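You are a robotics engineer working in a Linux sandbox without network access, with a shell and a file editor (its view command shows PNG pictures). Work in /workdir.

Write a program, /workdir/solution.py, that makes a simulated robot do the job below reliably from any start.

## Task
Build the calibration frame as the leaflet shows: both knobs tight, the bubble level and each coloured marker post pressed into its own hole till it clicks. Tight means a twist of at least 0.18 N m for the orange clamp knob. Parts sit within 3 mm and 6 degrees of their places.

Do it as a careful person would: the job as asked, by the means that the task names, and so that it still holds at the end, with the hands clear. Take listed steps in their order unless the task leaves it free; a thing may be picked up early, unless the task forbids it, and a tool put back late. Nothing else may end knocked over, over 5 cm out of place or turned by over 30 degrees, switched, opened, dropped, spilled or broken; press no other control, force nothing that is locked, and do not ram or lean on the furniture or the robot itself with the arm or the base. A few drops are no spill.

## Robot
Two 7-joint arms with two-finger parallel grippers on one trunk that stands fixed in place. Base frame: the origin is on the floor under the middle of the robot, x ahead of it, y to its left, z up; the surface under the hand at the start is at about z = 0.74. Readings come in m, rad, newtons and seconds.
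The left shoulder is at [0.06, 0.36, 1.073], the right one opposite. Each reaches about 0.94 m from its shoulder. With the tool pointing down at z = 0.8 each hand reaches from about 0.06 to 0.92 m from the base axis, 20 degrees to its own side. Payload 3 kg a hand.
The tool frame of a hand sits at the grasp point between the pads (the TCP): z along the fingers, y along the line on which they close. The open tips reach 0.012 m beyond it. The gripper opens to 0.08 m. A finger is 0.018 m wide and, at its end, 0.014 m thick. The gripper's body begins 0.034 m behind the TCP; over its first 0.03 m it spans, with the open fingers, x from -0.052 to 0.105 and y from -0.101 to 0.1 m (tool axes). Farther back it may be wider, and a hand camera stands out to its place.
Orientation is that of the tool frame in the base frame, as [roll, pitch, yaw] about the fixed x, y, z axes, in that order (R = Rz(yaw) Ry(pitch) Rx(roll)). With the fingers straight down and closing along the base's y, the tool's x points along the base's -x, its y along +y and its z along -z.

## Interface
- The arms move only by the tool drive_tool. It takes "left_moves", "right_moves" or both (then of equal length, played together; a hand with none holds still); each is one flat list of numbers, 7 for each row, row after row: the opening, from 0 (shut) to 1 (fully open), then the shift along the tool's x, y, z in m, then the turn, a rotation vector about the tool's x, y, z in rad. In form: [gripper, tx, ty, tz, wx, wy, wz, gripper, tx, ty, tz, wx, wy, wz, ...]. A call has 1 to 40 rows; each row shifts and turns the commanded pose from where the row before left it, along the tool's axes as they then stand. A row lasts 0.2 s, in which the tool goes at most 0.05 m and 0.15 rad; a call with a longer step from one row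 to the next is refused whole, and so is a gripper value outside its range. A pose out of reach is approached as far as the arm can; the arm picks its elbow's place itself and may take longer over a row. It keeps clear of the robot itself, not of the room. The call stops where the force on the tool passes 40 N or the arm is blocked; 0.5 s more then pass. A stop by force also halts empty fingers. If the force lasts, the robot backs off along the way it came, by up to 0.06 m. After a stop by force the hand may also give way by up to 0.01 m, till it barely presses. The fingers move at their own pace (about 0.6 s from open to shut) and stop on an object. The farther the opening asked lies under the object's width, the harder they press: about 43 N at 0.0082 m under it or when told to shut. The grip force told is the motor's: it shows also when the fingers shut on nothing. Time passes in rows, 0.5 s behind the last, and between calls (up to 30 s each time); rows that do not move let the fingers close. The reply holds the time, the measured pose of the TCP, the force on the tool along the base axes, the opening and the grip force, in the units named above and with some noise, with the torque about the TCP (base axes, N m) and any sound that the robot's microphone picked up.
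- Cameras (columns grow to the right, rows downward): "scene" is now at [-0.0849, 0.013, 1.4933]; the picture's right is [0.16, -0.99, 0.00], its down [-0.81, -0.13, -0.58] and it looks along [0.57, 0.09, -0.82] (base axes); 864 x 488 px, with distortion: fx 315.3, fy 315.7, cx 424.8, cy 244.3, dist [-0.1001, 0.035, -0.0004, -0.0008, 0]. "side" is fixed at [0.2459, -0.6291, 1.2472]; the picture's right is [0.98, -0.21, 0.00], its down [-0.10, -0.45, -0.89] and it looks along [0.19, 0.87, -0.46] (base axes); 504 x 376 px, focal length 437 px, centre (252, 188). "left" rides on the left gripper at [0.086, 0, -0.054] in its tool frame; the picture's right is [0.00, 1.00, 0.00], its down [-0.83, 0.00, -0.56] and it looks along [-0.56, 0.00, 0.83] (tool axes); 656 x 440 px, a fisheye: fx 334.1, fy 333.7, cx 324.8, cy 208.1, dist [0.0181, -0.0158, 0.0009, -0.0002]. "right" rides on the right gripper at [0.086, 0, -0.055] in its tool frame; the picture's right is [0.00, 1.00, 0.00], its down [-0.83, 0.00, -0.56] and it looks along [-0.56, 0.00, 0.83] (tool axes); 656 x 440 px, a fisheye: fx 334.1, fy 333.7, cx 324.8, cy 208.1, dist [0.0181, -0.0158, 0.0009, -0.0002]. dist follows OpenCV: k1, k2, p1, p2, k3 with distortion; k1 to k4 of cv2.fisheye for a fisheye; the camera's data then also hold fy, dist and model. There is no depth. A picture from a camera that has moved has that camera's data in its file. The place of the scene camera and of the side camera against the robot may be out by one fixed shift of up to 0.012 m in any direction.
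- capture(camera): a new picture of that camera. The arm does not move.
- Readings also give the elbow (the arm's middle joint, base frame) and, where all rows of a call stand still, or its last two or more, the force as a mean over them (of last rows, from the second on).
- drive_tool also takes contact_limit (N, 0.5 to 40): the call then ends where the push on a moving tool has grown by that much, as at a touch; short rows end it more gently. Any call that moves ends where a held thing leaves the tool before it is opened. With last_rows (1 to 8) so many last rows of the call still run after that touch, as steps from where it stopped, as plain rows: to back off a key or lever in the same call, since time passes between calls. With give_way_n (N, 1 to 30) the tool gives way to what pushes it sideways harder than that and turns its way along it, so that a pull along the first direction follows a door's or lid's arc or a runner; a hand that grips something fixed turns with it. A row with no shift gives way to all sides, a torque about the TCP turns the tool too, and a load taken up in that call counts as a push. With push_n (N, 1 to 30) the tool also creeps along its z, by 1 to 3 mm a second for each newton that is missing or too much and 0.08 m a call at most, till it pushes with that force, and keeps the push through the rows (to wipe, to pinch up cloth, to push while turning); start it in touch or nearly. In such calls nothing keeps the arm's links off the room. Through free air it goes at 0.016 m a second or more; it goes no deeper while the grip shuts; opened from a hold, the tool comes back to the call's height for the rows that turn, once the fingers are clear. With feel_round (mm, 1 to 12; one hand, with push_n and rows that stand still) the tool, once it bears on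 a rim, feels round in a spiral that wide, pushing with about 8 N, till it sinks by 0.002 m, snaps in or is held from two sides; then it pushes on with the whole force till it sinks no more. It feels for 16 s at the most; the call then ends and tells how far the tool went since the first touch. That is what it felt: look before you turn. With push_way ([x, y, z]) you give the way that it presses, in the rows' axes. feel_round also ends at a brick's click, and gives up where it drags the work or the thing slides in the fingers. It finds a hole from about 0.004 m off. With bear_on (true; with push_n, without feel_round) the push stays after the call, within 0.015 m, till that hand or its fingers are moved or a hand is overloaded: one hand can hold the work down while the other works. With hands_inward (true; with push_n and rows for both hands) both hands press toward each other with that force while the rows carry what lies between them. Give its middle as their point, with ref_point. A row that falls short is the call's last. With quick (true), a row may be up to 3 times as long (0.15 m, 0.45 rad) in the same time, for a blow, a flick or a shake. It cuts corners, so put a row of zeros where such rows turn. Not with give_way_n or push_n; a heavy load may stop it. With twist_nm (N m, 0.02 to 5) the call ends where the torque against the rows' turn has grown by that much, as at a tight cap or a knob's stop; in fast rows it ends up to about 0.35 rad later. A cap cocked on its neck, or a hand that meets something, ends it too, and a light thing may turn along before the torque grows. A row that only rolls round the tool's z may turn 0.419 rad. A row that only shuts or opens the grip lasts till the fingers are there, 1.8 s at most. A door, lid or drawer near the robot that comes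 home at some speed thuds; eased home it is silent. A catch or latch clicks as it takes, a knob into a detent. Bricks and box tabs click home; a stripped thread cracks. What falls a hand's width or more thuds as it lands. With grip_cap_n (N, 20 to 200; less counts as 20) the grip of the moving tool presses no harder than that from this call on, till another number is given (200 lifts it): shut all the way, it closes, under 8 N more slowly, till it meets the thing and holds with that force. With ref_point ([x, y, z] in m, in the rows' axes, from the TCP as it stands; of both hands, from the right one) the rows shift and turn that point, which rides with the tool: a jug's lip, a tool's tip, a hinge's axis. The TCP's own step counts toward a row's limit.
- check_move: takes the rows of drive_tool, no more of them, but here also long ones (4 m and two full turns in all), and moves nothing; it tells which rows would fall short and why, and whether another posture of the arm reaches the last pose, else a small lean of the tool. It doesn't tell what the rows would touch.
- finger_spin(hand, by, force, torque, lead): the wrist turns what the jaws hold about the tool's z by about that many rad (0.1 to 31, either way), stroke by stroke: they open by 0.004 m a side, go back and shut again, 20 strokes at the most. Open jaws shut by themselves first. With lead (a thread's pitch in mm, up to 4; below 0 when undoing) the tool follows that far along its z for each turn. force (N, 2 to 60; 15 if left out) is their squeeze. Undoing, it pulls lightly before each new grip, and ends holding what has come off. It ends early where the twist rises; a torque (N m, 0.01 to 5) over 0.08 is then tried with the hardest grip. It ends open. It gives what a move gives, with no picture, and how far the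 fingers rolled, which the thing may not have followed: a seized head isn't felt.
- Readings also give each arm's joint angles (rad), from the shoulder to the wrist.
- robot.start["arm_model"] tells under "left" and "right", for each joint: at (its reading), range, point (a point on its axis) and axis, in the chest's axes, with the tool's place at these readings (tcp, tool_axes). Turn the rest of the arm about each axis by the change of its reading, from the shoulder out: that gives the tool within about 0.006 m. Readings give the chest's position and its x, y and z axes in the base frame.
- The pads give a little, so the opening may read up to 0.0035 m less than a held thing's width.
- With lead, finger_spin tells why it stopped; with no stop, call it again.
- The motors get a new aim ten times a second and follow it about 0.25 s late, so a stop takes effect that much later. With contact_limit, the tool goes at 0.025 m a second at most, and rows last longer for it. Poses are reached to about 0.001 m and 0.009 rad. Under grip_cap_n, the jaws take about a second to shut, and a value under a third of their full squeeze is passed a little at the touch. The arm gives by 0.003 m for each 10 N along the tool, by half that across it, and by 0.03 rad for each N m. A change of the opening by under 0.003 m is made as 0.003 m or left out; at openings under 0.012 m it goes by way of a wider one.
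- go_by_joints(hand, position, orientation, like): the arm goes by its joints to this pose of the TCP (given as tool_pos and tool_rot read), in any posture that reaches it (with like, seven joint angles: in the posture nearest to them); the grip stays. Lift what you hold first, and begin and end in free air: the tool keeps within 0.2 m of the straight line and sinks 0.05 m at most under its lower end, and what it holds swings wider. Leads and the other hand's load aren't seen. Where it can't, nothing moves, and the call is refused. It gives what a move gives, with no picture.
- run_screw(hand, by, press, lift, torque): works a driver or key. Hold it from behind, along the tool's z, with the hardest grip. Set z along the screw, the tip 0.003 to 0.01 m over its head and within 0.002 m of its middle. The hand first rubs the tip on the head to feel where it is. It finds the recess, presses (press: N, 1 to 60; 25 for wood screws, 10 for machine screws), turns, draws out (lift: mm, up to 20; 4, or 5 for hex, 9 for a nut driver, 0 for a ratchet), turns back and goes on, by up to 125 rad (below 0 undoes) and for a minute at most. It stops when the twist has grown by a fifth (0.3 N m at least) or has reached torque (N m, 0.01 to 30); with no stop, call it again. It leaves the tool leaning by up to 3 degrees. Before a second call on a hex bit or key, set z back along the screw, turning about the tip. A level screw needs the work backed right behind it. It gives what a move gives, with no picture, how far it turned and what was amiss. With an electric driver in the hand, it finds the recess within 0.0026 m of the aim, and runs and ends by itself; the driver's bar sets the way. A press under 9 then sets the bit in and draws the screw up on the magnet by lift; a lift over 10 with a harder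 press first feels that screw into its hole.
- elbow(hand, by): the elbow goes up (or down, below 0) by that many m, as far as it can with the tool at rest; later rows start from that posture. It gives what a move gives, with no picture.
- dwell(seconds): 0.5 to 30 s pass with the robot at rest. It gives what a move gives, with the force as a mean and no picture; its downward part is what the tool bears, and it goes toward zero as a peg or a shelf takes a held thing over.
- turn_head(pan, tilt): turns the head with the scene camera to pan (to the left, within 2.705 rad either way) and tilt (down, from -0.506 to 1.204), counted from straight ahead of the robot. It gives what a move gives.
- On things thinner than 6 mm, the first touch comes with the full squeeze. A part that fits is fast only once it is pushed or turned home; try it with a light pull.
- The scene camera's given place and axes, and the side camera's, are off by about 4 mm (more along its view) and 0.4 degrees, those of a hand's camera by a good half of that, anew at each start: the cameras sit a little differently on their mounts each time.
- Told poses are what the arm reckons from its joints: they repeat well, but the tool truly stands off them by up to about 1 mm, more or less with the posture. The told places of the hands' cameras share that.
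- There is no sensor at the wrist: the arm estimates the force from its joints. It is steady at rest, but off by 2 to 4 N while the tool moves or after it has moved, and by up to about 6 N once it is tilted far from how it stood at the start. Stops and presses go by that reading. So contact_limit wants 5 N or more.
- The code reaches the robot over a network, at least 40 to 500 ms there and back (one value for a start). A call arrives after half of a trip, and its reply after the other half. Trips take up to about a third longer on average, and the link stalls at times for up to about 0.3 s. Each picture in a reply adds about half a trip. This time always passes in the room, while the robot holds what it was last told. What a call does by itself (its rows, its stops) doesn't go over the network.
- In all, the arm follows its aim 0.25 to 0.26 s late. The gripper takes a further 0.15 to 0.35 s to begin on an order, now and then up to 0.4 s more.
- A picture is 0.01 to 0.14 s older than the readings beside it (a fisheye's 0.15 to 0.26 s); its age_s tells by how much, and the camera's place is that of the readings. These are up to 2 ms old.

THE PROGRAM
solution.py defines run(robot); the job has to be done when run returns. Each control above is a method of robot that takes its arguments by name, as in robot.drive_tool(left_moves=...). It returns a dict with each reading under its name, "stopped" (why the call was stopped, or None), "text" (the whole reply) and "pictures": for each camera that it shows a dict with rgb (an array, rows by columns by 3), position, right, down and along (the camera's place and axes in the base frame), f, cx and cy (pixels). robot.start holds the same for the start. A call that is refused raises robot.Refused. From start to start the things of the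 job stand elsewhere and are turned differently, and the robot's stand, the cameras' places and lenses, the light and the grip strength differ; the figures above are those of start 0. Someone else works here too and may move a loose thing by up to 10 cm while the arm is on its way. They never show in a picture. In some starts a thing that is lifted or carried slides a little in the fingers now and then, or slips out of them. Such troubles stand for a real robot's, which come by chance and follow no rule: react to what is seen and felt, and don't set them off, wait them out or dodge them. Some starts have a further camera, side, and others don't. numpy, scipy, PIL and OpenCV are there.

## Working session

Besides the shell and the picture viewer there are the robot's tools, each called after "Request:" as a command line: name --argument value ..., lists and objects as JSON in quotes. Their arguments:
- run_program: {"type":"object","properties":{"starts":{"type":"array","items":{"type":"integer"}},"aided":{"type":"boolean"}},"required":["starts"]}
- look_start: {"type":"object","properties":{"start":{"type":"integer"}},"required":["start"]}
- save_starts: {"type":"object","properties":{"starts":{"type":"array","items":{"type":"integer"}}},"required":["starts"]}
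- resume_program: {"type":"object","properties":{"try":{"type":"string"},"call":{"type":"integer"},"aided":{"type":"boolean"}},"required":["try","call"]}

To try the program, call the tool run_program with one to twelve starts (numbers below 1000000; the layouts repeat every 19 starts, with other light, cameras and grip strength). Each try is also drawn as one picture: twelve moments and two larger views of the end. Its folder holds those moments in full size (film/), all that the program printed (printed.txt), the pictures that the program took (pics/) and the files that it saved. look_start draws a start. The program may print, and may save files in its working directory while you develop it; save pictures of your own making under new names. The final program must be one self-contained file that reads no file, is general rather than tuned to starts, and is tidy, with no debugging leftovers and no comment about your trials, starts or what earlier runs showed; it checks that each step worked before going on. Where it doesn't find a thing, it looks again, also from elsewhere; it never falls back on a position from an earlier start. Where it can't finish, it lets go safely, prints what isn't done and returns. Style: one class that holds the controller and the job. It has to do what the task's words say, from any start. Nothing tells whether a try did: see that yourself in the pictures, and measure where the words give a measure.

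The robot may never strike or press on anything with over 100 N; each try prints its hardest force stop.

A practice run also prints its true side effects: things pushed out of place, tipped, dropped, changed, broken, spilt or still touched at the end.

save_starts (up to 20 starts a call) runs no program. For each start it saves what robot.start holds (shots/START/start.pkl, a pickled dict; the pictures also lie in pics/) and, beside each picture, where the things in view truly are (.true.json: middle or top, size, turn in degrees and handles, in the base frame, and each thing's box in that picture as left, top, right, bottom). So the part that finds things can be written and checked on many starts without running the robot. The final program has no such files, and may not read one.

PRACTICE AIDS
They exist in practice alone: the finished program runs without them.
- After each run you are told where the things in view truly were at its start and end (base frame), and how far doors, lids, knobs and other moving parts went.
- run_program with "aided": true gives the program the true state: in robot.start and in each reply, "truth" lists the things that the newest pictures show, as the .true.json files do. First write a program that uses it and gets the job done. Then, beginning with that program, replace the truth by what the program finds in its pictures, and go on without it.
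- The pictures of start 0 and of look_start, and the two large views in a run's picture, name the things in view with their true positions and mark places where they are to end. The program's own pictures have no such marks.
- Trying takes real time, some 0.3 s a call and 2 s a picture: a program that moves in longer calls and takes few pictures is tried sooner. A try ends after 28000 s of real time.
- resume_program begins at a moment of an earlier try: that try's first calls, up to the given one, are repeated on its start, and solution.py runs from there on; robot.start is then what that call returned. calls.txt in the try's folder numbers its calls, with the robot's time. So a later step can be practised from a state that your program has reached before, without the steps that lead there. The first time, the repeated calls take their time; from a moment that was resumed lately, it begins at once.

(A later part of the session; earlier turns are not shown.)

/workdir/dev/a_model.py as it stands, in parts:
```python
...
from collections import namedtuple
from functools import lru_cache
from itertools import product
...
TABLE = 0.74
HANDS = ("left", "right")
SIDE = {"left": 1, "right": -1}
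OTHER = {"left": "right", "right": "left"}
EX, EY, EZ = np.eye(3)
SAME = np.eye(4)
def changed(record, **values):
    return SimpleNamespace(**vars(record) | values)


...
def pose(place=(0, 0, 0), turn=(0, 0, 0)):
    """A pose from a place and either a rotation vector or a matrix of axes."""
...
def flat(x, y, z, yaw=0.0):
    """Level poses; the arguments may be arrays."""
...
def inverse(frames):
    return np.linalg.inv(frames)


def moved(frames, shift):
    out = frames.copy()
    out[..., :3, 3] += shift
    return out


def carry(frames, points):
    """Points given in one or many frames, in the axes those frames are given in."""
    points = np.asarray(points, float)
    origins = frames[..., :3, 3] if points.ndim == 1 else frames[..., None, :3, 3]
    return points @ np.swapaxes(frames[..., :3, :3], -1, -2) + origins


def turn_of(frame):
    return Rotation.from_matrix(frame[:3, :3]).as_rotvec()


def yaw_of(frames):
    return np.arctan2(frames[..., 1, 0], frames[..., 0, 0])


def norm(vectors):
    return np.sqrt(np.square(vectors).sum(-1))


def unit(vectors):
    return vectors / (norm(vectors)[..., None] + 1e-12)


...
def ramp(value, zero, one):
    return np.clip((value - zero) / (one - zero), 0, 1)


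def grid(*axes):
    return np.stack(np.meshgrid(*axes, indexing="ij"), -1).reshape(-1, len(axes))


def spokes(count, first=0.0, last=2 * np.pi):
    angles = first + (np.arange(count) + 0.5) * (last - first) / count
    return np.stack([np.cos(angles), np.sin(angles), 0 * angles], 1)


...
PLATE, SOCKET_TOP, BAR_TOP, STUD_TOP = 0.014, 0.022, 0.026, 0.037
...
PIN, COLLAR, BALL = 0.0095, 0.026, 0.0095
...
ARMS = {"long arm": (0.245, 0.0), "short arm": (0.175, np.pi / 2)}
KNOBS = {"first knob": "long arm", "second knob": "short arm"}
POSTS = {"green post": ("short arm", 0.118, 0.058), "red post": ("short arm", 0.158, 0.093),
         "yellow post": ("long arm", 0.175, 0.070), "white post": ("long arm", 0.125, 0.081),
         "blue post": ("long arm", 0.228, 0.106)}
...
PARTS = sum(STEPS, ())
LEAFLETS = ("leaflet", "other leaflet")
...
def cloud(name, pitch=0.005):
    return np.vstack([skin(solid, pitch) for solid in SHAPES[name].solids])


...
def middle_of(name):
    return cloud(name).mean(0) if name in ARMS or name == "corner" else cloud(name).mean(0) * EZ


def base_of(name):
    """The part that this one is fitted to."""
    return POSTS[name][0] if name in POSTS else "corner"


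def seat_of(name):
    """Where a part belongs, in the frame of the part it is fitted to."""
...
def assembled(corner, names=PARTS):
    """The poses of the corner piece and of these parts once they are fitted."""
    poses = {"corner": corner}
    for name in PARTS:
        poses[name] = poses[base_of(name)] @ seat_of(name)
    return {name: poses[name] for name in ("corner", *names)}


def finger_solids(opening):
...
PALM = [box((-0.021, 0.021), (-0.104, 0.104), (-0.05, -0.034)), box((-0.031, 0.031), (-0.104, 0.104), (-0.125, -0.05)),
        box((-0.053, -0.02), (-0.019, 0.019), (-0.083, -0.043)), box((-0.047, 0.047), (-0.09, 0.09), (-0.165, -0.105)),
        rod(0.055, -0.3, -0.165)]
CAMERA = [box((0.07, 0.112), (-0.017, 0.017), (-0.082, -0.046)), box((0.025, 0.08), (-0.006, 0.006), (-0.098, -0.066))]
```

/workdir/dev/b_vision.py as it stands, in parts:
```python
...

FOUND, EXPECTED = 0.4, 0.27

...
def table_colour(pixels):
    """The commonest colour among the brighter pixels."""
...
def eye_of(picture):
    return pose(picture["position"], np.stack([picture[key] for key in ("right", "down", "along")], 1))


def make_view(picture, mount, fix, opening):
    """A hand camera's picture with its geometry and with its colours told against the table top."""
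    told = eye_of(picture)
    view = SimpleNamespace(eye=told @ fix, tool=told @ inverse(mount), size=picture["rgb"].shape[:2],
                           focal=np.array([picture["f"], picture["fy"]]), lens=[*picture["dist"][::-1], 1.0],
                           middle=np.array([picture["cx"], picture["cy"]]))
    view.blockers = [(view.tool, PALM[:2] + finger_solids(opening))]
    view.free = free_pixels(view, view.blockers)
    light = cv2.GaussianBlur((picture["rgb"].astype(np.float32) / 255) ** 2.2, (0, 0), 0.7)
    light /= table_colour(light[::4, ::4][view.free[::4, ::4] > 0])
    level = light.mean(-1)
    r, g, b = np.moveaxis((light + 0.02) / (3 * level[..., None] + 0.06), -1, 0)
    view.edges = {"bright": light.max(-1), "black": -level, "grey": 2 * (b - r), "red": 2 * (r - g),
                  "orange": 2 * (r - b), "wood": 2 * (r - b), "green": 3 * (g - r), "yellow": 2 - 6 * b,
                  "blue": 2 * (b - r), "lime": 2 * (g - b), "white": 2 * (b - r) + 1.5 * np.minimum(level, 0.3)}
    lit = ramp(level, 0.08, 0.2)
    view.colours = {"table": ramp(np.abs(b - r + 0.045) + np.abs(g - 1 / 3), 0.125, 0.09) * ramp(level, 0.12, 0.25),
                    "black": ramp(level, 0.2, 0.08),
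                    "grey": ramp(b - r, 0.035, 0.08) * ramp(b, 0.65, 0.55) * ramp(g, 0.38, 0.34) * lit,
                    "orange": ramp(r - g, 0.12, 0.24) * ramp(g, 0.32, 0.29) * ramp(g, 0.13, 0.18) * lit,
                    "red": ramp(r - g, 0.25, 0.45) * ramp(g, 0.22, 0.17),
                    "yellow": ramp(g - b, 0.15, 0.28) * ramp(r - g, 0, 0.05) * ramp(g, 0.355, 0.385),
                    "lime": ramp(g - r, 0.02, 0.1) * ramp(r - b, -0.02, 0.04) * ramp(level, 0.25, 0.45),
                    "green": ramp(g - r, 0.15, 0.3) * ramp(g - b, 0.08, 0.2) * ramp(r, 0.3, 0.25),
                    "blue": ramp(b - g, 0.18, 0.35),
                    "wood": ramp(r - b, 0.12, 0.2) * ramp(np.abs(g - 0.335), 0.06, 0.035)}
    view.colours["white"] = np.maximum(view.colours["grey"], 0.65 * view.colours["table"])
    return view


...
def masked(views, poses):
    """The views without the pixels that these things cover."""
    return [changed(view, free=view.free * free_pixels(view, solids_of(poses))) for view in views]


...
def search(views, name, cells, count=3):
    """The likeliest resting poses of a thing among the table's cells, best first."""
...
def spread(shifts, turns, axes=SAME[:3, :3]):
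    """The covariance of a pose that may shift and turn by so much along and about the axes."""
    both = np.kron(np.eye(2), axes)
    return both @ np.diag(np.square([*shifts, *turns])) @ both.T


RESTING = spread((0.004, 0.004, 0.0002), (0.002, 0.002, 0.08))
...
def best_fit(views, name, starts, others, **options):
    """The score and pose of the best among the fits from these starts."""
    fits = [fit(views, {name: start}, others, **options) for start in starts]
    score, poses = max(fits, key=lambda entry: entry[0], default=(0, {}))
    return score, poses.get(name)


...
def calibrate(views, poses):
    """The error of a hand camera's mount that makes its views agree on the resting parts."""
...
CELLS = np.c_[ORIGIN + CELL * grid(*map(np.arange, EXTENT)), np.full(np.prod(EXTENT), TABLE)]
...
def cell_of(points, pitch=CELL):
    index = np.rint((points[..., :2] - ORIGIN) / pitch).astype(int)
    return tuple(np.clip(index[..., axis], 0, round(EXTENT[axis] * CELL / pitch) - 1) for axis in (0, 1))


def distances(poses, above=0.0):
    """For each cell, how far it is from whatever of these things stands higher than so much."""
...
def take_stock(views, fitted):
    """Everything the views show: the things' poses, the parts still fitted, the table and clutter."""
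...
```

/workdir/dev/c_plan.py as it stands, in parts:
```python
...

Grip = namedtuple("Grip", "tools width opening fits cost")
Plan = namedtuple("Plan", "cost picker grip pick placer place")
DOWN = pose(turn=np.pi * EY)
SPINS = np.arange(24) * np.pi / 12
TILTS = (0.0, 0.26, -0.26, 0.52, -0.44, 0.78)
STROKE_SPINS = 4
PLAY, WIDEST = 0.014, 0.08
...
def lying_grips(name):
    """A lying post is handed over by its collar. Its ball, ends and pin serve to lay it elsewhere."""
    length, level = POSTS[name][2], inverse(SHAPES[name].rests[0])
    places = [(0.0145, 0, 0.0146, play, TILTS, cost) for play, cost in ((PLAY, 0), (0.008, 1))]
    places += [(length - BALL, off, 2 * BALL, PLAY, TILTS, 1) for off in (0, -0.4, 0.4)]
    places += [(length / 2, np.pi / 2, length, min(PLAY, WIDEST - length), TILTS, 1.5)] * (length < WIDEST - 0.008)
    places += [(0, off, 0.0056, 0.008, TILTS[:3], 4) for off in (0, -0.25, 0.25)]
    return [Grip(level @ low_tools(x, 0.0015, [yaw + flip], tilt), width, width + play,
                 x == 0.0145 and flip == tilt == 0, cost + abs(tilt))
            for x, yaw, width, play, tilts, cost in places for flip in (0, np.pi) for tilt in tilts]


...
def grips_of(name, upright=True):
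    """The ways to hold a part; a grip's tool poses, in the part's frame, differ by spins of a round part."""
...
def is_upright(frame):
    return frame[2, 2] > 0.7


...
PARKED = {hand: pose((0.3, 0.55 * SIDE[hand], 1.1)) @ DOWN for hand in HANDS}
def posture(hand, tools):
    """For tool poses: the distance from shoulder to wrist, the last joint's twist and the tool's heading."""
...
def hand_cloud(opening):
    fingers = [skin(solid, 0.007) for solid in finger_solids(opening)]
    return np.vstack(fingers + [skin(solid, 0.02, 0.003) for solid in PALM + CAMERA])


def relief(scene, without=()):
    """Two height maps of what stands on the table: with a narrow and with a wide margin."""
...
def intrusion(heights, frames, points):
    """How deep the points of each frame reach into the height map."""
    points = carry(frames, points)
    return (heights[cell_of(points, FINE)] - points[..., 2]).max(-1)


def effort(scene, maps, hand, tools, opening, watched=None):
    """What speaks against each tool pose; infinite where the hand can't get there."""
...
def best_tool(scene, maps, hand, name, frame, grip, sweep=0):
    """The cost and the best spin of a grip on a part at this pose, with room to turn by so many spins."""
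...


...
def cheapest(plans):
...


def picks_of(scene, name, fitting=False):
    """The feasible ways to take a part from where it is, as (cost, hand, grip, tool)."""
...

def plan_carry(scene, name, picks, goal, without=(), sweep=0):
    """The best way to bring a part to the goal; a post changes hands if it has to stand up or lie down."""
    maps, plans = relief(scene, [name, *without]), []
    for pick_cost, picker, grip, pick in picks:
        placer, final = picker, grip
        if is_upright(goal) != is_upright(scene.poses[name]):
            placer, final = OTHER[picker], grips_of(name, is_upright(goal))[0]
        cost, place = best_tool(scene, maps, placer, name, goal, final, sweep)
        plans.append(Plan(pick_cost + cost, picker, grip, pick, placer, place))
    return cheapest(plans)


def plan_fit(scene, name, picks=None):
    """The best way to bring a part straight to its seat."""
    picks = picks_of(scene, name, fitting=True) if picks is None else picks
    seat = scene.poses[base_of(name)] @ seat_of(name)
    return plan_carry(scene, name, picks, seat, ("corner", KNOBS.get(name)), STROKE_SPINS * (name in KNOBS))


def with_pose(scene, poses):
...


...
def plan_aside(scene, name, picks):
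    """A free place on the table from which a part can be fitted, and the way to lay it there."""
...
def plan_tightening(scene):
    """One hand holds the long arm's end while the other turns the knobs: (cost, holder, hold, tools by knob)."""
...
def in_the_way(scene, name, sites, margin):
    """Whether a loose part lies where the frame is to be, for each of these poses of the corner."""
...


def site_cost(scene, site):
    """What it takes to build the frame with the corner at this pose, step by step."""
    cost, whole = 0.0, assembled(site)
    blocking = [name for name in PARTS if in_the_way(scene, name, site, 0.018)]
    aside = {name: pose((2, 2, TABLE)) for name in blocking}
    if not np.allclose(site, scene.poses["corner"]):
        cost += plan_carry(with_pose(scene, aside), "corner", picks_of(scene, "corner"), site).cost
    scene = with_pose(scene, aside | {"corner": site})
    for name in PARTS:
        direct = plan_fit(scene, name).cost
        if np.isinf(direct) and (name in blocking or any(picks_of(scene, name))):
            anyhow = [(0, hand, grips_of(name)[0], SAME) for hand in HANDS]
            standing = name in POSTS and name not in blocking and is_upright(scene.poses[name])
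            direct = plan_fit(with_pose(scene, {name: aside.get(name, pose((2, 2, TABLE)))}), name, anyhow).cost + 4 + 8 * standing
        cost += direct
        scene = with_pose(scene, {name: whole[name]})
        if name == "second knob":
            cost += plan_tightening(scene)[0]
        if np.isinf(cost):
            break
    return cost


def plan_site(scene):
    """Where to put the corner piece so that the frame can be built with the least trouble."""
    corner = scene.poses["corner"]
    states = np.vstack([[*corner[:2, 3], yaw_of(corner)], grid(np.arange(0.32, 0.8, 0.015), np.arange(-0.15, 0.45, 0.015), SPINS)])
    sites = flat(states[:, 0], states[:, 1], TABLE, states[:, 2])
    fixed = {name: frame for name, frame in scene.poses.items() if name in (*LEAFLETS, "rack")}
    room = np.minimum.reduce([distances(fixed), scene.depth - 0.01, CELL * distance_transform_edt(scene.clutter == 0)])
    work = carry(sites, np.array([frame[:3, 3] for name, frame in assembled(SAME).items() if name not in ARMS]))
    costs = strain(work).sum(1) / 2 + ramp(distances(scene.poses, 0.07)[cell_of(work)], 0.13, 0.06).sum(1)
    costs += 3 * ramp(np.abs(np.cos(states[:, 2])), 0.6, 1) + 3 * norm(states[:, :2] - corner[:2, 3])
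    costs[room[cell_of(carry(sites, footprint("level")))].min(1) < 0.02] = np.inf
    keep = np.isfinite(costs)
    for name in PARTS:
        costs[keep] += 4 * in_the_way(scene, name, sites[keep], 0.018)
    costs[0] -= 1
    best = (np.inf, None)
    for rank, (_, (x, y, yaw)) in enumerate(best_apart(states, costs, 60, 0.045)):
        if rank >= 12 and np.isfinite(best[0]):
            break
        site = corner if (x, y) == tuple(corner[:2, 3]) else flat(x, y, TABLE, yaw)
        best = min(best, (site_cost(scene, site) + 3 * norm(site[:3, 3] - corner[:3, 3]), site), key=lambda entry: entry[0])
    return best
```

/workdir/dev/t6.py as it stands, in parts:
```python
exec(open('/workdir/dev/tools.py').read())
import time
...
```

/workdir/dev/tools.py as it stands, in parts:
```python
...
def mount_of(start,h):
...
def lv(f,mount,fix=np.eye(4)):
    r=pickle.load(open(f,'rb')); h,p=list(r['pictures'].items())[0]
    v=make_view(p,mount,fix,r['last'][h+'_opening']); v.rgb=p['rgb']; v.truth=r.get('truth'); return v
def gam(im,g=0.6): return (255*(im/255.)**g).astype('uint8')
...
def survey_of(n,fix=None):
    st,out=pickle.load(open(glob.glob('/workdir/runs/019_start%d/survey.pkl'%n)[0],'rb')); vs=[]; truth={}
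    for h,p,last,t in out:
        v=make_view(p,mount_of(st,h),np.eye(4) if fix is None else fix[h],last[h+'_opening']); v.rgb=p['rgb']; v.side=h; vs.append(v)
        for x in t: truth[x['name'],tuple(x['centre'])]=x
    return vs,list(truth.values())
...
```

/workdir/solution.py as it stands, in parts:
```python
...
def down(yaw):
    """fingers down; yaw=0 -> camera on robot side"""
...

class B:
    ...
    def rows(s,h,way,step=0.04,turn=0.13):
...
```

```bash
cd /workdir; python - <<'E'
s=open('dev/c_plan.py').read()
s=s.replace("places += [(0, off, 0.0056, 0.008, TILTS[:3], 4) for off in (0, -0.25, 0.25)]","places += [(-0.001, off, 0.0056, 0.009, TILTS[:5], 4) for off in (0, -0.25, 0.25)]")
s=s.replace('''Grip = namedtuple("Grip", "tools width opening fits cost")''','''Grip = namedtuple("Grip", "tools width opening fits cost upright", defaults=[True])''')
s=s.replace("x == 0.0145 and flip == tilt == 0, cost + abs(tilt))","x == 0.0145 and flip == tilt == 0, cost + abs(tilt), False)")
a=s.index("def plan_carry"); b=s.index("def plan_fit")
s=s[:a]+'''def turns_over(grip):
    """Whether a post held like this can be passed to the other hand."""
    return grip.fits and (not grip.upright or grip.cost == 0)


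def plan_carry(scene, name, picks, goal, without=(), sweep=0):
    """The best way to bring a part to the goal; a post changes hands if it has to stand up or lie down."""
    maps, plans = relief(scene, [name, *without]), []
    for pick_cost, picker, grip, pick in picks:
        placer, final = picker, grip
        if is_upright(goal) != grip.upright:
            placer, final = OTHER[picker], grips_of(name, not grip.upright)[0]
        if final is grip or turns_over(grip):
            cost, place = best_tool(scene, maps, placer, name, goal, final, sweep)
            plans.append(Plan(pick_cost + cost, picker, grip, pick, placer, place))
    return cheapest(plans)


def plan_meeting(scene, name, collar_hand):
    """A pose for a post, leaning towards one hand, at which it can change hands; and both tools in its frame."""
    ball_hand, maps = OTHER[collar_hand], relief(scene, [name])
    along, across = (unit(np.array([0, sign * SIDE[ball_hand], 1])) for sign in (1, -1))
    places = grid(np.arange(0.42, 0.68, 0.03), np.arange(-0.15, 0.25, 0.03), TABLE + np.arange(0.09, 0.24, 0.02))
    frames = moved(np.tile(pose(turn=np.stack([-across, np.cross(across, along), along], 1)), (len(places), 1, 1)), places)
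    tools = {collar_hand: grips_of(name, False)[0].tools[0], ball_hand: grips_of(name)[0].tools[len(SPINS) // 2]}
    others = {other: frame for other, frame in scene.poses.items() if other != name}
    costs = 12 * places[:, 2] + 6 * ramp(scene.depth[cell_of(places)], 0.15, 0.03) + 2 * np.abs(places[:, 1])
    costs += 1.5 * ramp(distances(others)[cell_of(places)], 0.07, 0)
    costs += sum(effort(scene, maps, hand, moved(frames @ tools[hand], -0.015 * EZ), 0.04) for hand in HANDS)
    if np.isinf(costs.min()):
        raise RuntimeError(f"there is no room to pass the {name} from hand to hand")
    return frames[costs.argmin()], tools


'''+s[b:]
a=s.index("def site_cost"); b=s.index("def plan_site")
s=s[:a]+'''def site_cost(scene, site):
    """What it takes to build the frame with the corner at this pose, step by step."""
    cost, whole = 0.0, assembled(site)
    gone = {name: pose((2, 2, TABLE)) for name in PARTS if in_the_way(scene, name, site, 0.018)}
    if site is not scene.poses["corner"]:
        cost += plan_carry(with_pose(scene, gone), "corner", picks_of(scene, "corner"), site).cost
    scene = with_pose(scene, gone | {"corner": site})
    for name in PARTS:
        if np.isinf(cost):
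            break
        step = plan_fit(scene, name).cost
        if np.isinf(step):
            step = plan_fit(scene, name, [(4, hand, grips_of(name)[0], None) for hand in HANDS]).cost
            if name not in gone:
                step += 6 * (name in POSTS and is_upright(scene.poses[name])) + 6 * (not any(picks_of(scene, name)))
        scene = with_pose(scene, {name: whole[name]})
        cost += step + (plan_tightening(scene)[0] if name == "second knob" else 0)
    return cost


'''+s[b:]
open('dev/c_plan.py','w').write(s)

s=open('dev/b_vision.py').read()
s=s.replace("FOUND, EXPECTED = 0.4, 0.27","FOUND, EXPECTED = 0.48, 0.27")
s=s.replace('''def make_view(picture, mount, fix, opening):
    """A hand camera's picture with its geometry and with its colours told against the table top."""
    told = eye_of(picture)
    view = SimpleNamespace(eye=told @ fix, tool=told @ inverse(mount), size=picture["rgb"].shape[:2],''','''def make_view(picture, fix, blockers, table=None):
    """A hand camera's picture with its geometry and with its colours told against the table top."""
    view = SimpleNamespace(eye=eye_of(picture) @ fix, blockers=blockers, size=picture["rgb"].shape[:2],''')
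s=s.replace('''    view.blockers = [(view.tool, PALM[:2] + finger_solids(opening))]
''','')
s=s.replace('''    light /= table_colour(light[::4, ::4][view.free[::4, ::4] > 0])
''','''    view.table = table_colour(light[::4, ::4][view.free[::4, ::4] > 0]) if table is None else table
    light /= view.table
''')
open('dev/b_vision.py','w').write(s)
s=open('dev/tools.py').read()
s=s.replace("v=make_view(p,mount,fix,r['last'][h+'_opening'])","v=make_view(p,fix,[(eye_of(p)@inverse(mount),PALM[:2]+finger_solids(r['last'][h+'_opening']))])")
s=s.replace("make_view(p,mount_of(st,h),np.eye(4) if fix is None else fix[h],last[h+'_opening'])","make_view(p,np.eye(4) if fix is None else fix[h],[(eye_of(p)@inverse(mount_of(st,h)),PALM[:2]+finger_solids(last[h+'_opening']))])")
open('dev/tools.py','w').write(s)
E
cat > dev/d_robot.py <<'E'


# ---------------------------------------------------------------- the controller and the job

HOVER = 0.05
STILL = np.zeros(6)
PAD = 0.0035 * EZ
TIGHT = 0.25
VIEWPOINTS = ((0.44, 0.40, 0.28, 0.0), (0.56, 0.25, 0.24, 0.0), (0.58, 0.32, 0.28, -1.5),
              (0.56, 0.05, 0.26, 1.1), (0.42, 0.02, 0.29, 0.0))


def glide(hand, start, goal, stride):
    """Tool poses from start to goal along a straight line, turning the way that the wrist can."""
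    swing = posture(hand, goal)[2] - posture(hand, start)[2]
    lean, shift = turn_of(inverse(start) @ flat(0, 0, 0, -swing) @ goal), goal[:3, 3] - start[:3, 3]
    count = int(max(norm(shift) / stride, (abs(swing) + norm(lean)) / 0.13)) + 1
    return np.array([pose(start[:3, 3] + t * shift, (flat(0, 0, 0, t * swing) @ start @ pose(turn=t * lean))[:3, :3])
                     for t in np.linspace(0, 1, count + 1)])


def gap_between(first, second):
    """How far two poses are apart, with a turn counted at a finger's length."""
    return norm(first[:3, 3] - second[:3, 3]) + 0.04 * norm(turn_of(inverse(first) @ second))


def entry_height(name):
    """How far above its seat a part first meets what it is fitted to."""
    if name in ARMS or name in KNOBS:
        return STUD_TOP - (PLATE if name in ARMS else BAR_TOP)
    return PIN if name in POSTS else SOCKET_TOP - PLATE


class FrameBuilder:
    """Moves the robot and does the job. A setback is raised as a RuntimeError and leads to a fresh look."""

    def __init__(self, robot):
        self.robot, self.reading = robot, robot.start
        self.openings = dict.fromkeys(HANDS, WIDEST)
        self.fixes, self.table_colours = {}, {}
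        self.scene = self.load = None
        self.snapped = False
        self.tight = []
        self.surveys = 0

    # ------------------------------------------------------------ moving

    def tool(self, hand):
        axes = Rotation.from_euler("xyz", self.reading[f"{hand}_tool_rot"]).as_matrix()
        return pose(self.reading[f"{hand}_tool_pos"], axes)

    def height(self, hand):
        return self.reading[f"{hand}_tool_pos"][2]

    def holds(self, hand, width):
        return max(width - 0.005, 0.0015) < self.reading[f"{hand}_opening"] < width + 0.0025

    def play(self, hand, rows, **options):
        """Plays rows of opening, shift and turn; tells whether they were stopped."""
        for first in range(0, len(rows), 40):
            moves = np.array(rows[first:first + 40]) / (WIDEST, 1, 1, 1, 1, 1, 1)
            self.reading = self.robot.drive_tool(**{f"{hand}_moves": moves.ravel().tolist()}, **options)
            self.snapped |= any(sound in str(self.reading.get("heard")) for sound in ("snap", "click"))
            load = self.load
            if load and self.reading[f"{load.hand}_opening"] < max(min(load.grip.width, 0.012) - 0.005, 0.0015):
                self.load = None
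                raise RuntimeError(f"the {load.name} slipped out of the fingers")
            if self.reading["stopped"]:
                return True
        return False

    def drive(self, hand, steps, **options):
        return self.play(hand, [(self.openings[hand], *step) for step in steps], **options)

    def jaws(self, hand, opening):
        self.openings[hand] = opening
        self.drive(hand, [STILL])

    def nudge(self, hand, shift, stride=0.04, **options):
        """Shifts the commanded pose along the base's axes."""
        count = int(norm(shift) / stride) + 1
        return self.drive(hand, [(*(shift @ self.tool(hand)[:3, :3] / count), 0, 0, 0)] * count, **options)

    def fail(self, hand, tool, reason):
        """Notes a tool pose that did not work, so that the next plan takes another."""
        if self.scene:
            self.scene.failures.append((hand, tool))
        raise RuntimeError(reason)

    def move(self, hand, goal, stride=0.04):
        if gap_between(self.tool(hand), goal) > 0.0005:
            path = glide(hand, self.tool(hand), goal, stride)
            if self.drive(hand, [(*step[:3, 3], *turn_of(step)) for step in inverse(path[:-1]) @ path[1:]]):
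                if gap_between(self.tool(hand), goal) > 0.03:
                    self.fail(hand, goal, f"the {hand} hand was stopped on its way")

    def settle(self, hand, goal):
        """Goes to a pose close by and corrects what is left over."""
        for _ in range(3):
            self.move(hand, goal, 0.02)
        if gap_between(self.tool(hand), goal) > 0.004:
            self.fail(hand, goal, f"the {hand} hand falls short of its aim")

    def travel(self, hand, goal, opening=None):
        """Goes to a pose over everything that lies between, no higher than that needs."""
        start, load, points = self.tool(hand), self.load, hand_cloud(max(self.openings[hand], opening or 0, 0.04))
        if load and load.hand == hand:
            points = np.vstack([points, carry(load.frame, cloud(load.name, 0.01))])
        path = glide(hand, start, goal, 0.01)
        level = (path[:, 2, 3] + intrusion(relief(self.scene, [load and load.name])[1], path, points)).max() + 0.01
        up, over = (moved(end, max(level - end[2, 3], 0) * EZ) for end in (start, goal))
        self.move(hand, up, 0.02)
        self.openings[hand] = opening or self.openings[hand]
        self.move(hand, over)
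        self.move(hand, goal, 0.02)

    def park(self, hand):
        if gap_between(self.tool(hand), PARKED[hand]) > 0.03:
            self.travel(hand, PARKED[hand], WIDEST)

    def lower(self, hand, height, stride=0.002):
        """Feels its way down to a height; tells how far above it the tool has come to rest."""
        for _ in range(5):
            before = self.height(hand)
            if before - height < 0.0005:
                break
            self.nudge(hand, (height - before) * EZ, stride, contact_limit=6)
            if before - self.height(hand) < 0.001:
                break
        return self.height(hand) - height

    def press(self, hand, most):
        """Presses down step by step until a snap is heard or the force is reached, then eases off."""
        resting, start, total = self.reading[f"{hand}_ft_force"][2], self.height(hand), 0.0
        while not self.snapped and total < 0.016 and self.reading[f"{hand}_ft_force"][2] - resting < most:
            total += 0.0015
            if self.nudge(hand, -0.0015 * EZ):
                return
        self.nudge(hand, (total - (start - self.height(hand))) * EZ, 0.004)

    # ------------------------------------------------------------ looking

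    def look(self, hand, table=None):
        self.reading = self.robot.dwell(seconds=0.5)
        picture = self.robot.capture(camera=hand)["pictures"][hand]
        blockers = [(self.tool(seen), (PALM[:2] if seen == hand else PALM + CAMERA)
                     + finger_solids(self.reading[f"{seen}_opening"])) for seen in HANDS]
        return make_view(picture, self.fixes.get(hand, SAME), blockers, table)

    def survey(self):
        """Looks over the whole table with both hands, from other places each time."""
        views, old = {hand: [] for hand in HANDS}, self.scene
        for hand in HANDS:
            self.move(hand, moved(self.tool(hand), max(1.1 - self.height(hand), 0) * EZ))
        for hand in HANDS:
            self.move(hand, PARKED[hand])
        for hand in HANDS:
            for x, y, height, yaw in VIEWPOINTS:
                x, yaw = x + (0, 0.05, -0.05)[self.surveys % 3], yaw + (0, 0.4, -0.4)[self.surveys % 3]
                self.move(hand, flat(x, SIDE[hand] * y, TABLE + height, SIDE[hand] * yaw) @ DOWN)
                views[hand].append(self.look(hand))
            self.move(hand, PARKED[hand])
            self.table_colours[hand] = np.median([view.table for view in views[hand]], 0)
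        self.surveys += 1
        scene = take_stock(sum(views.values(), []), old.fitted if old else [])
        landmarks = {name: frame for name, frame in scene.poses.items() if name not in (*LEAFLETS, *POSTS)}
        if not self.fixes and len(landmarks) > 2:
            self.fixes = {hand: calibrate(views[hand], landmarks) for hand in HANDS}
            scene = take_stock(sum(views.values(), []), [])
        self.scene = changed(scene, failures=old.failures if old else [], site=None)
        self.tight = [knob for knob in self.tight if knob in scene.fitted]
        self.update({})

    def update(self, poses):
        """Takes new poses over; what is fitted keeps to its seat."""
        self.scene.poses.update(poses)
        for name in self.scene.fitted:
            if name not in ARMS:
                self.scene.poses[name] = self.scene.poses[base_of(name)] @ seat_of(name)

    def locate(self, hand, name):
        """Finds a loose part where it is expected or nearby, if need be from higher up."""
        expected = self.scene.poses[name]
        others = {other: frame for other, frame in self.scene.poses.items() if other != name}
        near = CELLS[(norm(CELLS - carry(expected, middle_of(name))) < 0.22) & (self.scene.depth.ravel() > 0)]
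        for rise in (0, 0.13):
            self.move(hand, moved(self.tool(hand), rise * EZ))
            views = [self.look(hand)]
            score, frame = best_fit(views, name, [expected], others)
            if score < 0.7:
                score, frame = best_fit(views, name, [expected, *search(masked(views, others), name, near)], others)
            if score > (EXPECTED if gap_between(frame, expected) < 0.004 else FOUND):
                return self.update({name: frame})
        raise RuntimeError(f"the {name} is not where it was")

    def track(self, view, names):
        """Refines where these parts of the frame are, moving them as one."""
        parts = {name: self.scene.poses[name] for name in names}
        best = fit([view], parts, self.scene.poses)
        if best[0] < 0.6:
            shifted = ({name: moved(frame, shift) for name, frame in parts.items()} for shift in 0.006 * spokes(6))
            best = max([best, *(fit([view], start, self.scene.poses) for start in shifted)], key=lambda entry: entry[0])
        if best[0] < EXPECTED:
            raise RuntimeError("the frame is not where it was")
        self.update(best[1])

    def measure_load(self, views, play=(0.0008, 0.0015, 0.03)):
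        """Finds the held part in the fingers, where it may have slid down; tells how far it has moved."""
        load, tool = self.load, self.tool(self.load.hand)
        across, along, pitch = play
        slack = spread((across, 0.0005, along), (0.005, pitch, 0.005), tool[:3, :3])
        starts = [moved(tool @ load.frame, -slide * EZ) for slide in (0, 0.004, 0.008)]
        fits = [best_fit(views, load.name, [start], {}, slack=slack, centre=carry(tool, PAD), reaches=(7, 4, 2, 2))
                for start in starts]
        score, frame = fits[int(np.argmax([entry[0] for entry in fits] - 0.04 * np.arange(len(fits))))]
        if score < 0.2:
            raise RuntimeError(f"the {load.name} is not held as it should be")
        self.update({load.name: frame})
        load.frame, before = inverse(tool) @ frame, load.frame
        return gap_between(load.frame, before)

    # ------------------------------------------------------------ taking and putting down

    def close_on(self, hand, tool, grip):
        """Comes down from above a grip's tool pose and shuts the jaws."""
        self.settle(hand, moved(tool, HOVER * EZ))
        if self.lower(hand, tool[2, 3], 0.005) > 0.002:
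            self.fail(hand, tool, f"the {hand} fingers met something on their way down")
        self.move(hand, moved(tool, (self.height(hand) - tool[2, 3]) * EZ))
        self.jaws(hand, 0)
        if not self.holds(hand, grip.width):
            self.fail(hand, tool, f"the {hand} jaws did not shut on the part as planned")

    def take(self, name, plan):
        """Picks a part up for the hand that will place it. False if it has been moved and needs a new plan."""
        if not self.load:
            hand, expected = plan.picker, self.scene.poses[name] @ plan.pick
            self.park(OTHER[hand])
            self.travel(hand, moved(expected, HOVER * EZ), plan.grip.opening)
            self.locate(hand, name)
            tool = self.scene.poses[name] @ plan.pick
            if gap_between(tool, expected) > 0.006:
                return False
            self.close_on(hand, tool, plan.grip)
            self.load = SimpleNamespace(name=name, hand=hand, grip=plan.grip, frame=inverse(plan.pick))
            self.nudge(hand, 0.015 * EZ, 0.005)
        if plan.placer != self.load.hand:
            self.hand_over()
        self.load.frame = self.load.frame @ flat(0, 0, 0, yaw_of(inverse(plan.place @ self.load.frame)))
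        return True

    def hand_over(self):
        """Passes a post on: one hand has it by the collar, the other from the ball's end."""
        load, giver = self.load, self.load.hand
        taker, grip = OTHER[giver], grips_of(load.name, not load.grip.upright)[0]
        meeting, tools = plan_meeting(self.scene, load.name, giver if grip.upright else taker)
        load.frame = inverse(tools[giver])
        self.travel(giver, meeting @ tools[giver])
        try:
            self.travel(taker, meeting @ tools[taker] @ pose(-0.12 * EZ), grip.opening)
            self.settle(taker, meeting @ tools[taker] @ pose(-HOVER * EZ))
            self.measure_load([self.look(hand, self.table_colours[hand]) for hand in HANDS], (0.003, 0.003, 0.12))
            tool = self.tool(giver) @ load.frame @ tools[taker]
            self.settle(taker, tool @ pose(-HOVER * EZ))
            self.move(taker, tool, 0.008)
            self.settle(taker, tool)
            self.jaws(taker, 0)
            if not self.holds(taker, grip.width):
                self.fail(taker, tool, f"the {taker} hand missed the {load.name}")
            self.load = SimpleNamespace(name=load.name, hand=taker, grip=grip, frame=inverse(tools[taker]))
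            self.jaws(giver, load.grip.opening)
        finally:
            free = OTHER[self.load.hand] if self.load else taker
            self.jaws(free, max(self.openings[free], grip.opening))
            self.move(free, self.tool(free) @ pose(-0.12 * EZ), 0.02)
        self.park(giver)

    def let_go(self, hand, opening):
        self.load = None
        self.jaws(hand, opening)
        self.nudge(hand, HOVER * EZ, 0.015)

    def put_down(self, goal):
        """Sets the held part down on the table and looks where it has come to lie."""
        load = self.load
        tool = goal @ inverse(load.frame)
        self.travel(load.hand, moved(tool, 0.018 * EZ))
        self.settle(load.hand, moved(tool, 0.018 * EZ))
        if self.lower(load.hand, tool[2, 3] - 0.0003) > 0.012:
            self.fail(load.hand, tool, f"something lies where the {load.name} was to go")
        self.update({load.name: goal})
        self.let_go(load.hand, load.grip.opening)
        self.locate(load.hand, load.name)

    def picks(self, name):
        load = self.load
        return [(0, load.hand, load.grip, None)] if load else list(picks_of(self.scene, name))

    def set_aside(self, name):
        """Lays a part on a free place, or first a neighbour that keeps the hands from it."""
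        scene, middle = self.scene, self.scene.poses[name][:3, 3]
        loose = [part for part in PARTS if part not in scene.fitted and norm(scene.poses[part][:3, 3] - middle) < 0.2]
        for part in [name] if self.load else sorted(loose, key=lambda part: norm(scene.poses[part][:3, 3] - middle)):
            plan, spot = plan_aside(scene, part, self.picks(part))
            if np.isfinite(plan.cost):
                return self.take(part, plan) and self.put_down(spot)
        raise RuntimeError(f"neither hand can move the {name}")

    # ------------------------------------------------------------ fitting

    def seat(self, name):
        return self.scene.poses[base_of(name)] @ seat_of(name)

    def aim(self, name, rise=0.0):
        """The tool pose that puts the held part so far above its seat."""
        return moved(self.seat(name) @ inverse(self.load.frame), rise * EZ)

    def bases(self, name):
        return [base_of(name)] if name in POSTS else ["corner"] + [arm for arm in ARMS if arm in self.scene.fitted]

    def sink_by_feel(self, name, hand):
        """Lowers an arm, a knob or the level, feeling round wherever it bears on a rim."""
        floor, slack = (0.004, 0.0035) if name in KNOBS else (0.0, 0.004)
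        for _ in range(4):
            if self.lower(hand, self.aim(name, floor - 0.001)[2, 3]) < slack + 0.001:
                return
            self.drive(hand, [STILL] * 10, push_n=12 if name in ARMS else 8, feel_round=5 if name in ARMS else 4,
                       push_way=(-self.tool(hand)[2, :3]).tolist())
        self.fail(hand, self.aim(name), f"the {name} does not go down onto its seat")

    def sink_by_sight(self, name, hand):
        """Lowers a post into its hole. Where its pin lands on the bar, the picture tells how far off it is."""
        for attempt in range(6):
            if self.lower(hand, self.aim(name)[2, 3]) < 0.0045 or self.snapped:
                return
            view, tool = self.look(hand), self.tool(hand)
            standing = tool @ self.load.frame
            standing = moved(standing, (TABLE + BAR_TOP - standing[2, 3]) * EZ)
            slack = spread((0.002, 0.002, 0.0003), (0.02, 0.02, 0.001))
            score, frame = best_fit([view], name, [standing], {}, slack=slack, centre=standing[:3, 3])
            if score > 0.2:
                self.load.frame = inverse(tool) @ frame
                self.update({name: frame})
            self.track(view, self.bases(name))
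            self.nudge(hand, 0.004 * EZ)
            self.settle(hand, moved(self.aim(name, PIN + 0.003), 0.001 * (attempt > 0) * spokes(4)[attempt % 4]))
        self.fail(hand, self.aim(name), f"the {name} does not find its hole")

    def fit_held(self, name):
        """Fits the held part, lets go of it and checks it by sight."""
        hand, grip, entry = self.load.hand, self.load.grip, entry_height(name)
        self.travel(hand, self.aim(name, entry + 0.018))
        view = self.look(hand)
        if self.measure_load([view]) > 0.003 and name not in POSTS:
            return self.set_aside(name)
        self.track(view, self.bases(name))
        self.settle(hand, self.aim(name, entry + 0.004))
        self.snapped = False
        (self.sink_by_sight if name in POSTS else self.sink_by_feel)(name, hand)
        self.update({name: self.seat(name)})
        self.scene.fitted.append(name)
        self.load = None
        if name in KNOBS:
            self.start_thread(hand, grip)
        elif name not in ARMS:
            self.press(hand, 24)
        self.let_go(hand, grip.opening)
        if (name in POSTS or name == "level") and not self.snapped:
            self.press_from_above(name, hand)
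        self.confirm(name, hand)

    def press_from_above(self, name, hand):
        """Presses a part that has not clicked yet with the shut fingertips."""
        top = carry(self.seat(name), cloud(name)[:, 2].max() * EZ)
        tool = moved(self.tool(hand), top - carry(self.tool(hand), 0.012 * EZ))
        self.jaws(hand, 0)
        self.settle(hand, moved(tool, 0.008 * EZ))
        self.lower(hand, tool[2, 3])
        self.press(hand, 30)
        self.nudge(hand, 0.03 * EZ, 0.015)
        self.jaws(hand, 0.05)

    def confirm(self, name, hand):
        view = self.look(hand)
        self.track(view, self.bases(name))
        slack = spread((0.001, 0.001, 0.005), [0.005] * 3) if name in KNOBS else RESTING
        score, frame = best_fit([view], name, [self.seat(name)], self.scene.poses, slack=slack)
        if score < EXPECTED or norm(carry(frame, middle_of(name)) - carry(self.seat(name), middle_of(name)))  > 0.007:
            raise RuntimeError(f"the {name} does not show on its seat")
        self.update({name: frame})

    # ------------------------------------------------------------ the knobs

    def stroke(self, hand, width, angle=STROKE_SPINS * SPINS[1]):
        """Grips a knob, turns it, lets go and turns back; tells the twist that it took."""
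        step = np.array([0, 0, 0.001 / (2 * np.pi), 0, 0, 1]) * angle / 3
        self.openings[hand] = 0
        self.drive(hand, [STILL] + [step] * 3)
        gripped, twist = self.holds(hand, width), self.reading[f"{hand}_ft_torque"][2]
        self.jaws(hand, width + 0.008)
        twist -= self.reading[f"{hand}_ft_torque"][2]
        self.drive(hand, [-step] * 3)
        if not gripped:
            raise RuntimeError("the jaws lost the knob")
        return abs(twist)

    def start_thread(self, hand, grip):
        self.nudge(hand, -0.0005 * EZ)
        for _ in range(8):
            self.stroke(hand, grip.width)

    def tighten(self):
        """One hand holds the frame by its long arm while the other screws both knobs tight."""
        cost, holder, hold, tools = plan_tightening(self.scene)
        if np.isinf(cost):
            raise RuntimeError("the hands can't hold the frame and turn the knobs where it stands")
        turner, grip = OTHER[holder], grips_of("first knob")[0]
        self.park(turner)
        self.travel(holder, moved(self.scene.poses["long arm"] @ hold, HOVER * EZ), grip.opening)
        self.track(self.look(holder), self.bases("level"))
        self.close_on(holder, self.scene.poses["long arm"] @ hold, grips_of("long arm")[0])
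        for knob in [knob for knob in KNOBS if knob not in self.tight]:
            self.travel(turner, moved(self.seat(knob) @ tools[knob], HOVER * EZ), grip.opening)
            self.track(self.look(turner), self.bases(knob))
            self.close_on(turner, self.seat(knob) @ tools[knob], grip)
            twists = [0.0, 0.0]
            while min(twists[-2:]) < TIGHT:
                if len(twists) > 60:
                    raise RuntimeError(f"the {knob} does not get tight")
                twists.append(self.stroke(turner, grip.width, *[0.4] * (twists[-1] > 0.13)))
            self.tight.append(knob)
            self.let_go(turner, grip.opening)
            self.confirm(knob, turner)
        self.park(turner)
        self.let_go(holder, grip.opening)

    # ------------------------------------------------------------ the job

    def open_points(self):
        fitted = self.scene.fitted if self.scene else []
        return ([f"the {name} is not fitted" for name in PARTS if name not in fitted]
                + [f"the {knob} is not tight" for knob in KNOBS if knob not in self.tight])

    def advance(self):
        """Does the next thing that the leaflet's order and the state of the table call for."""
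        scene = self.scene
        for name in ("corner", *PARTS):
            if name not in scene.poses:
                raise RuntimeError(f"the {name} is not to be seen")
        if scene.site is None:
            scene.site = scene.poses["corner"] if scene.fitted else plan_site(scene)[1]
            if scene.site is None:
                raise RuntimeError("there is no room to build the frame")
        for name in PARTS:
            if name not in scene.fitted and in_the_way(scene, name, scene.site, 0.011):
                return self.set_aside(name)
        if not scene.fitted and gap_between(scene.poses["corner"], scene.site) > 0.012:
            plan = plan_carry(scene, "corner", picks_of(scene, "corner"), scene.site)
            if np.isinf(plan.cost):
                raise RuntimeError("neither hand can bring the corner piece to its place")
            return self.take("corner", plan) and self.put_down(scene.site)
        if set(KNOBS) <= set(scene.fitted) and len(self.tight) < len(KNOBS):
            return self.tighten()
        name = next(name for name in PARTS if name not in scene.fitted)
        plan = plan_fit(scene, name)
        if np.isinf(plan.cost):
            return self.set_aside(name)
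        return self.take(name, plan) and self.fit_held(name)

    def free_hands(self):
        """Lets go of the work, lays a held part down and takes both hands up."""
        for hand in HANDS:
            if not (self.load and self.load.hand == hand):
                self.jaws(hand, max(self.openings[hand], min(self.reading[f"{hand}_opening"] + PLAY, WIDEST), 0.033))
            if self.height(hand) < TABLE + 0.12:
                self.nudge(hand, 0.04 * EZ, 0.01)
        if self.load:
            self.park(OTHER[self.load.hand])
            self.set_aside(self.load.name)

    def run(self):
        surveyed, setbacks = False, 0
        for _ in range(120):
            try:
                if not surveyed:
                    if self.scene:
                        self.free_hands()
                    self.survey()
                    if not self.open_points():
                        return
                    surveyed = True
                self.advance()
                surveyed = bool(self.open_points())
            except (RuntimeError, self.robot.Refused) as setback:
                print(f"Setback: {setback}.")
                surveyed, setbacks = False, setbacks + 1
                if setbacks > 8:
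                    break
        self.give_up()

    def give_up(self):
        """Sets down whatever is still held, clears the hands and says what is left to do."""
        with suppress(RuntimeError, self.robot.Refused):
            if self.load:
                self.lower(self.load.hand, TABLE + 0.015, 0.005)
                self.let_go(self.load.hand, self.load.grip.opening)
            self.free_hands()
            for hand in HANDS:
                self.park(hand)
        print("Not done: " + "; ".join(self.open_points() or ["the last check"]) + ".")


def run(robot):
    FrameBuilder(robot).run()
E
sed -i 's/^from functools import lru_cache/from contextlib import suppress\nfrom functools import lru_cache/' dev/a_model.py
cat > dev/trailer.py <<'E'


# ======== development trailer
import pickle as _pk, time as _tm, traceback as _tb
_L = []
_STOP = globals().get("_STOP", {})
def _say(*a):
    _L.append(" ".join(str(x) for x in a))
def _f(v):
    if isinstance(v, np.ndarray):
        if v.shape == (4, 4): return "<%s y%.0f t%.0f>" % (np.round(v[:3, 3] * 1000, 1).tolist(), np.degrees(yaw_of(v)), np.degrees(np.arccos(min(1, abs(v[2, 2])))))
        return str(np.round(v, 4).tolist())
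    if isinstance(v, (float, np.floating)): return "%.4f" % v
    if isinstance(v, Plan): return "plan(%.1f %s %s w%s)" % (v.cost, v.picker, v.placer, v.grip.width)
    if isinstance(v, (str, int, bool, type(None), np.bool_)): return str(v)
    return "."
_depth = [0]; _calls = [0]; _pics = []; _events = []
def _wrap(name, enter):
    old = getattr(FrameBuilder, name)
    def new(self, *a, **k):
        head = " " * _depth[0] + name + "(" + ",".join(_f(x) for x in a) + ")"
        if enter: _say("%d %.0fs" % (_calls[0], self.reading["time"]), head)
        _depth[0] += 1
        try: r = old(self, *a, **k)
        finally: _depth[0] -= 1
        if not enter:
            h = a[0] if a and isinstance(a[0], str) and a[0] in HANDS else None
            x = "" if not h else " z=%.1f F=%s o=%.1f g=%s" % (1000 * (self.height(h) - TABLE), self.reading[h + "_ft_force"], 1000 * self.reading[h + "_opening"], self.reading[h + "_finger_force"])
            if name == "stroke":
                if _L[-1].startswith("  tw"): _L[-1] += " %.2f" % r
                else: _say("  tw %.2f" % r)
            else: _say("%d" % _calls[0], head, "->", _f(r), x)
        return r
    setattr(FrameBuilder, name, new)
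for _n in "survey take hand_over put_down set_aside fit_held press_from_above confirm tighten free_hands give_up".split(): _wrap(_n, True)
for _n in "lower press measure_load stroke close_on".split(): _wrap(_n, False)
_fit = fit; _quiet = [False]
def fit(views, parts, others, *a, **k):
    r = _fit(views, parts, others, *a, **k)
    if len(views) <= 2:
        n = list(parts)[0]; d = (carry(r[1][n], middle_of(n)) - carry(parts[n], middle_of(n))) * 1000
        _say("      fit p%d" % views[0].number, "+".join(x[:6] for x in parts), "%.2f" % r[0], np.round(d, 1).tolist(), np.round(np.degrees(turn_of(r[1][n] @ inverse(parts[n]))), 1).tolist())
        _events.append(([v.number for v in views], parts, dict(others), a, k, r))
    return r
_mv = make_view
def make_view(picture, fix, blockers, table=None):
    v = _mv(picture, fix, blockers, table); v.number = len(_pics)
    _pics.append((picture, fix, [(t, [tuple(x) for x in s]) for t, s in blockers], table, _truth[0]))
    return v
_truth = [None]
class _Robot:
    def __init__(s, r): s.r = r; s.start = r.start; s.Refused = r.Refused
    def __getattr__(s, name):
        def call(**k):
            _calls[0] += 1
            r = getattr(s.r, name)(**k)
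            if r.get("truth"): _truth[0] = r["truth"]
            ex = [l.split("; the commanded")[0] for l in r["text"].split("\n") if not l.startswith(("time", "left", "right", "chest", "head", "stops so")) and "changed by as much" not in l]
            if name != "capture" and ex: _say("   !", _calls[0], ex)
            return r
        return call
_print = print
def print(*a):
    _print(*a); _say("#####", _calls[0], *a)
def run(robot):
    b = FrameBuilder(_Robot(robot)); t = _tm.time()
    try:
        globals().get("_main", lambda b: b.run())(b)
    except Exception:
        print(_tb.format_exc()[-900:])
    finally:
        _print("calls", _calls[0], "pics", len(_pics), "sim %.0f real %.0f" % (b.reading["time"], _tm.time() - t), "asides", sum("set_aside" in l for l in _L))
        open("log.txt", "w").write("\n".join(_L) + "\n")
        _pk.dump((_pics, _events, b.scene and vars(b.scene), b.fixes, b.table_colours), open("data.pkl", "wb"))
E
cat > dev/build.sh <<'E'
#!/bin/bash
cd /workdir
cat dev/a_model.py dev/b_vision.py dev/c_plan.py dev/d_robot.py > solution.py
if [ "$1" != final ]; then cat dev/trailer.py >> solution.py; [ -n "$1" ] && cat "$1" >> solution.py; fi
python -c "import solution" && wc -l solution.py
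E
chmod +x dev/build.sh; dev/build.sh; python dev/t7.py a 3 18 13
```

```text
1629 solution.py
3 2s 23.1 [0.71 0.03 1.83] ASIDE first  l 1.3, cor l 0.1, lon ll 0.8, sho ll 0.1, fir ll 0.0, sec ll 0.1, hold l 3.0, ASIDE level l 3.9, lev ll 1.5, gre lr 0.0, red rr 0.0, ASIDE yellow r 7.0, yel rl 0.0, blu ll 3.0, whi rr 2.0
18 3s 17.8 [0.58 0.04 2.09] cor r 0.8, lon ll 0.0, sho ll 0.0, fir ll 0.3, ASIDE second l 1.1, sec ll 0.0, hold l 1.5, ASIDE level r 4.2, lev rr 1.7, gre lr 0.3, red rr 0.0, ASIDE yellow r 6.5, yel rl 0.0, blu rr 0.8, whi rr 0.5
13 2s 14.3 [ 0.5   0.21 -1.57] cor l 0.3, lon ll 1.0, sho ll 0.4, fir ll 0.0, sec ll 0.1, hold r 1.1, lev ll 1.5, ASIDE green  r 3.0, gre rl 0.0, red ll 1.3, ASIDE yellow r 6.0, yel rl 0.1, blu rr 0.0, whi rr 0.3
```

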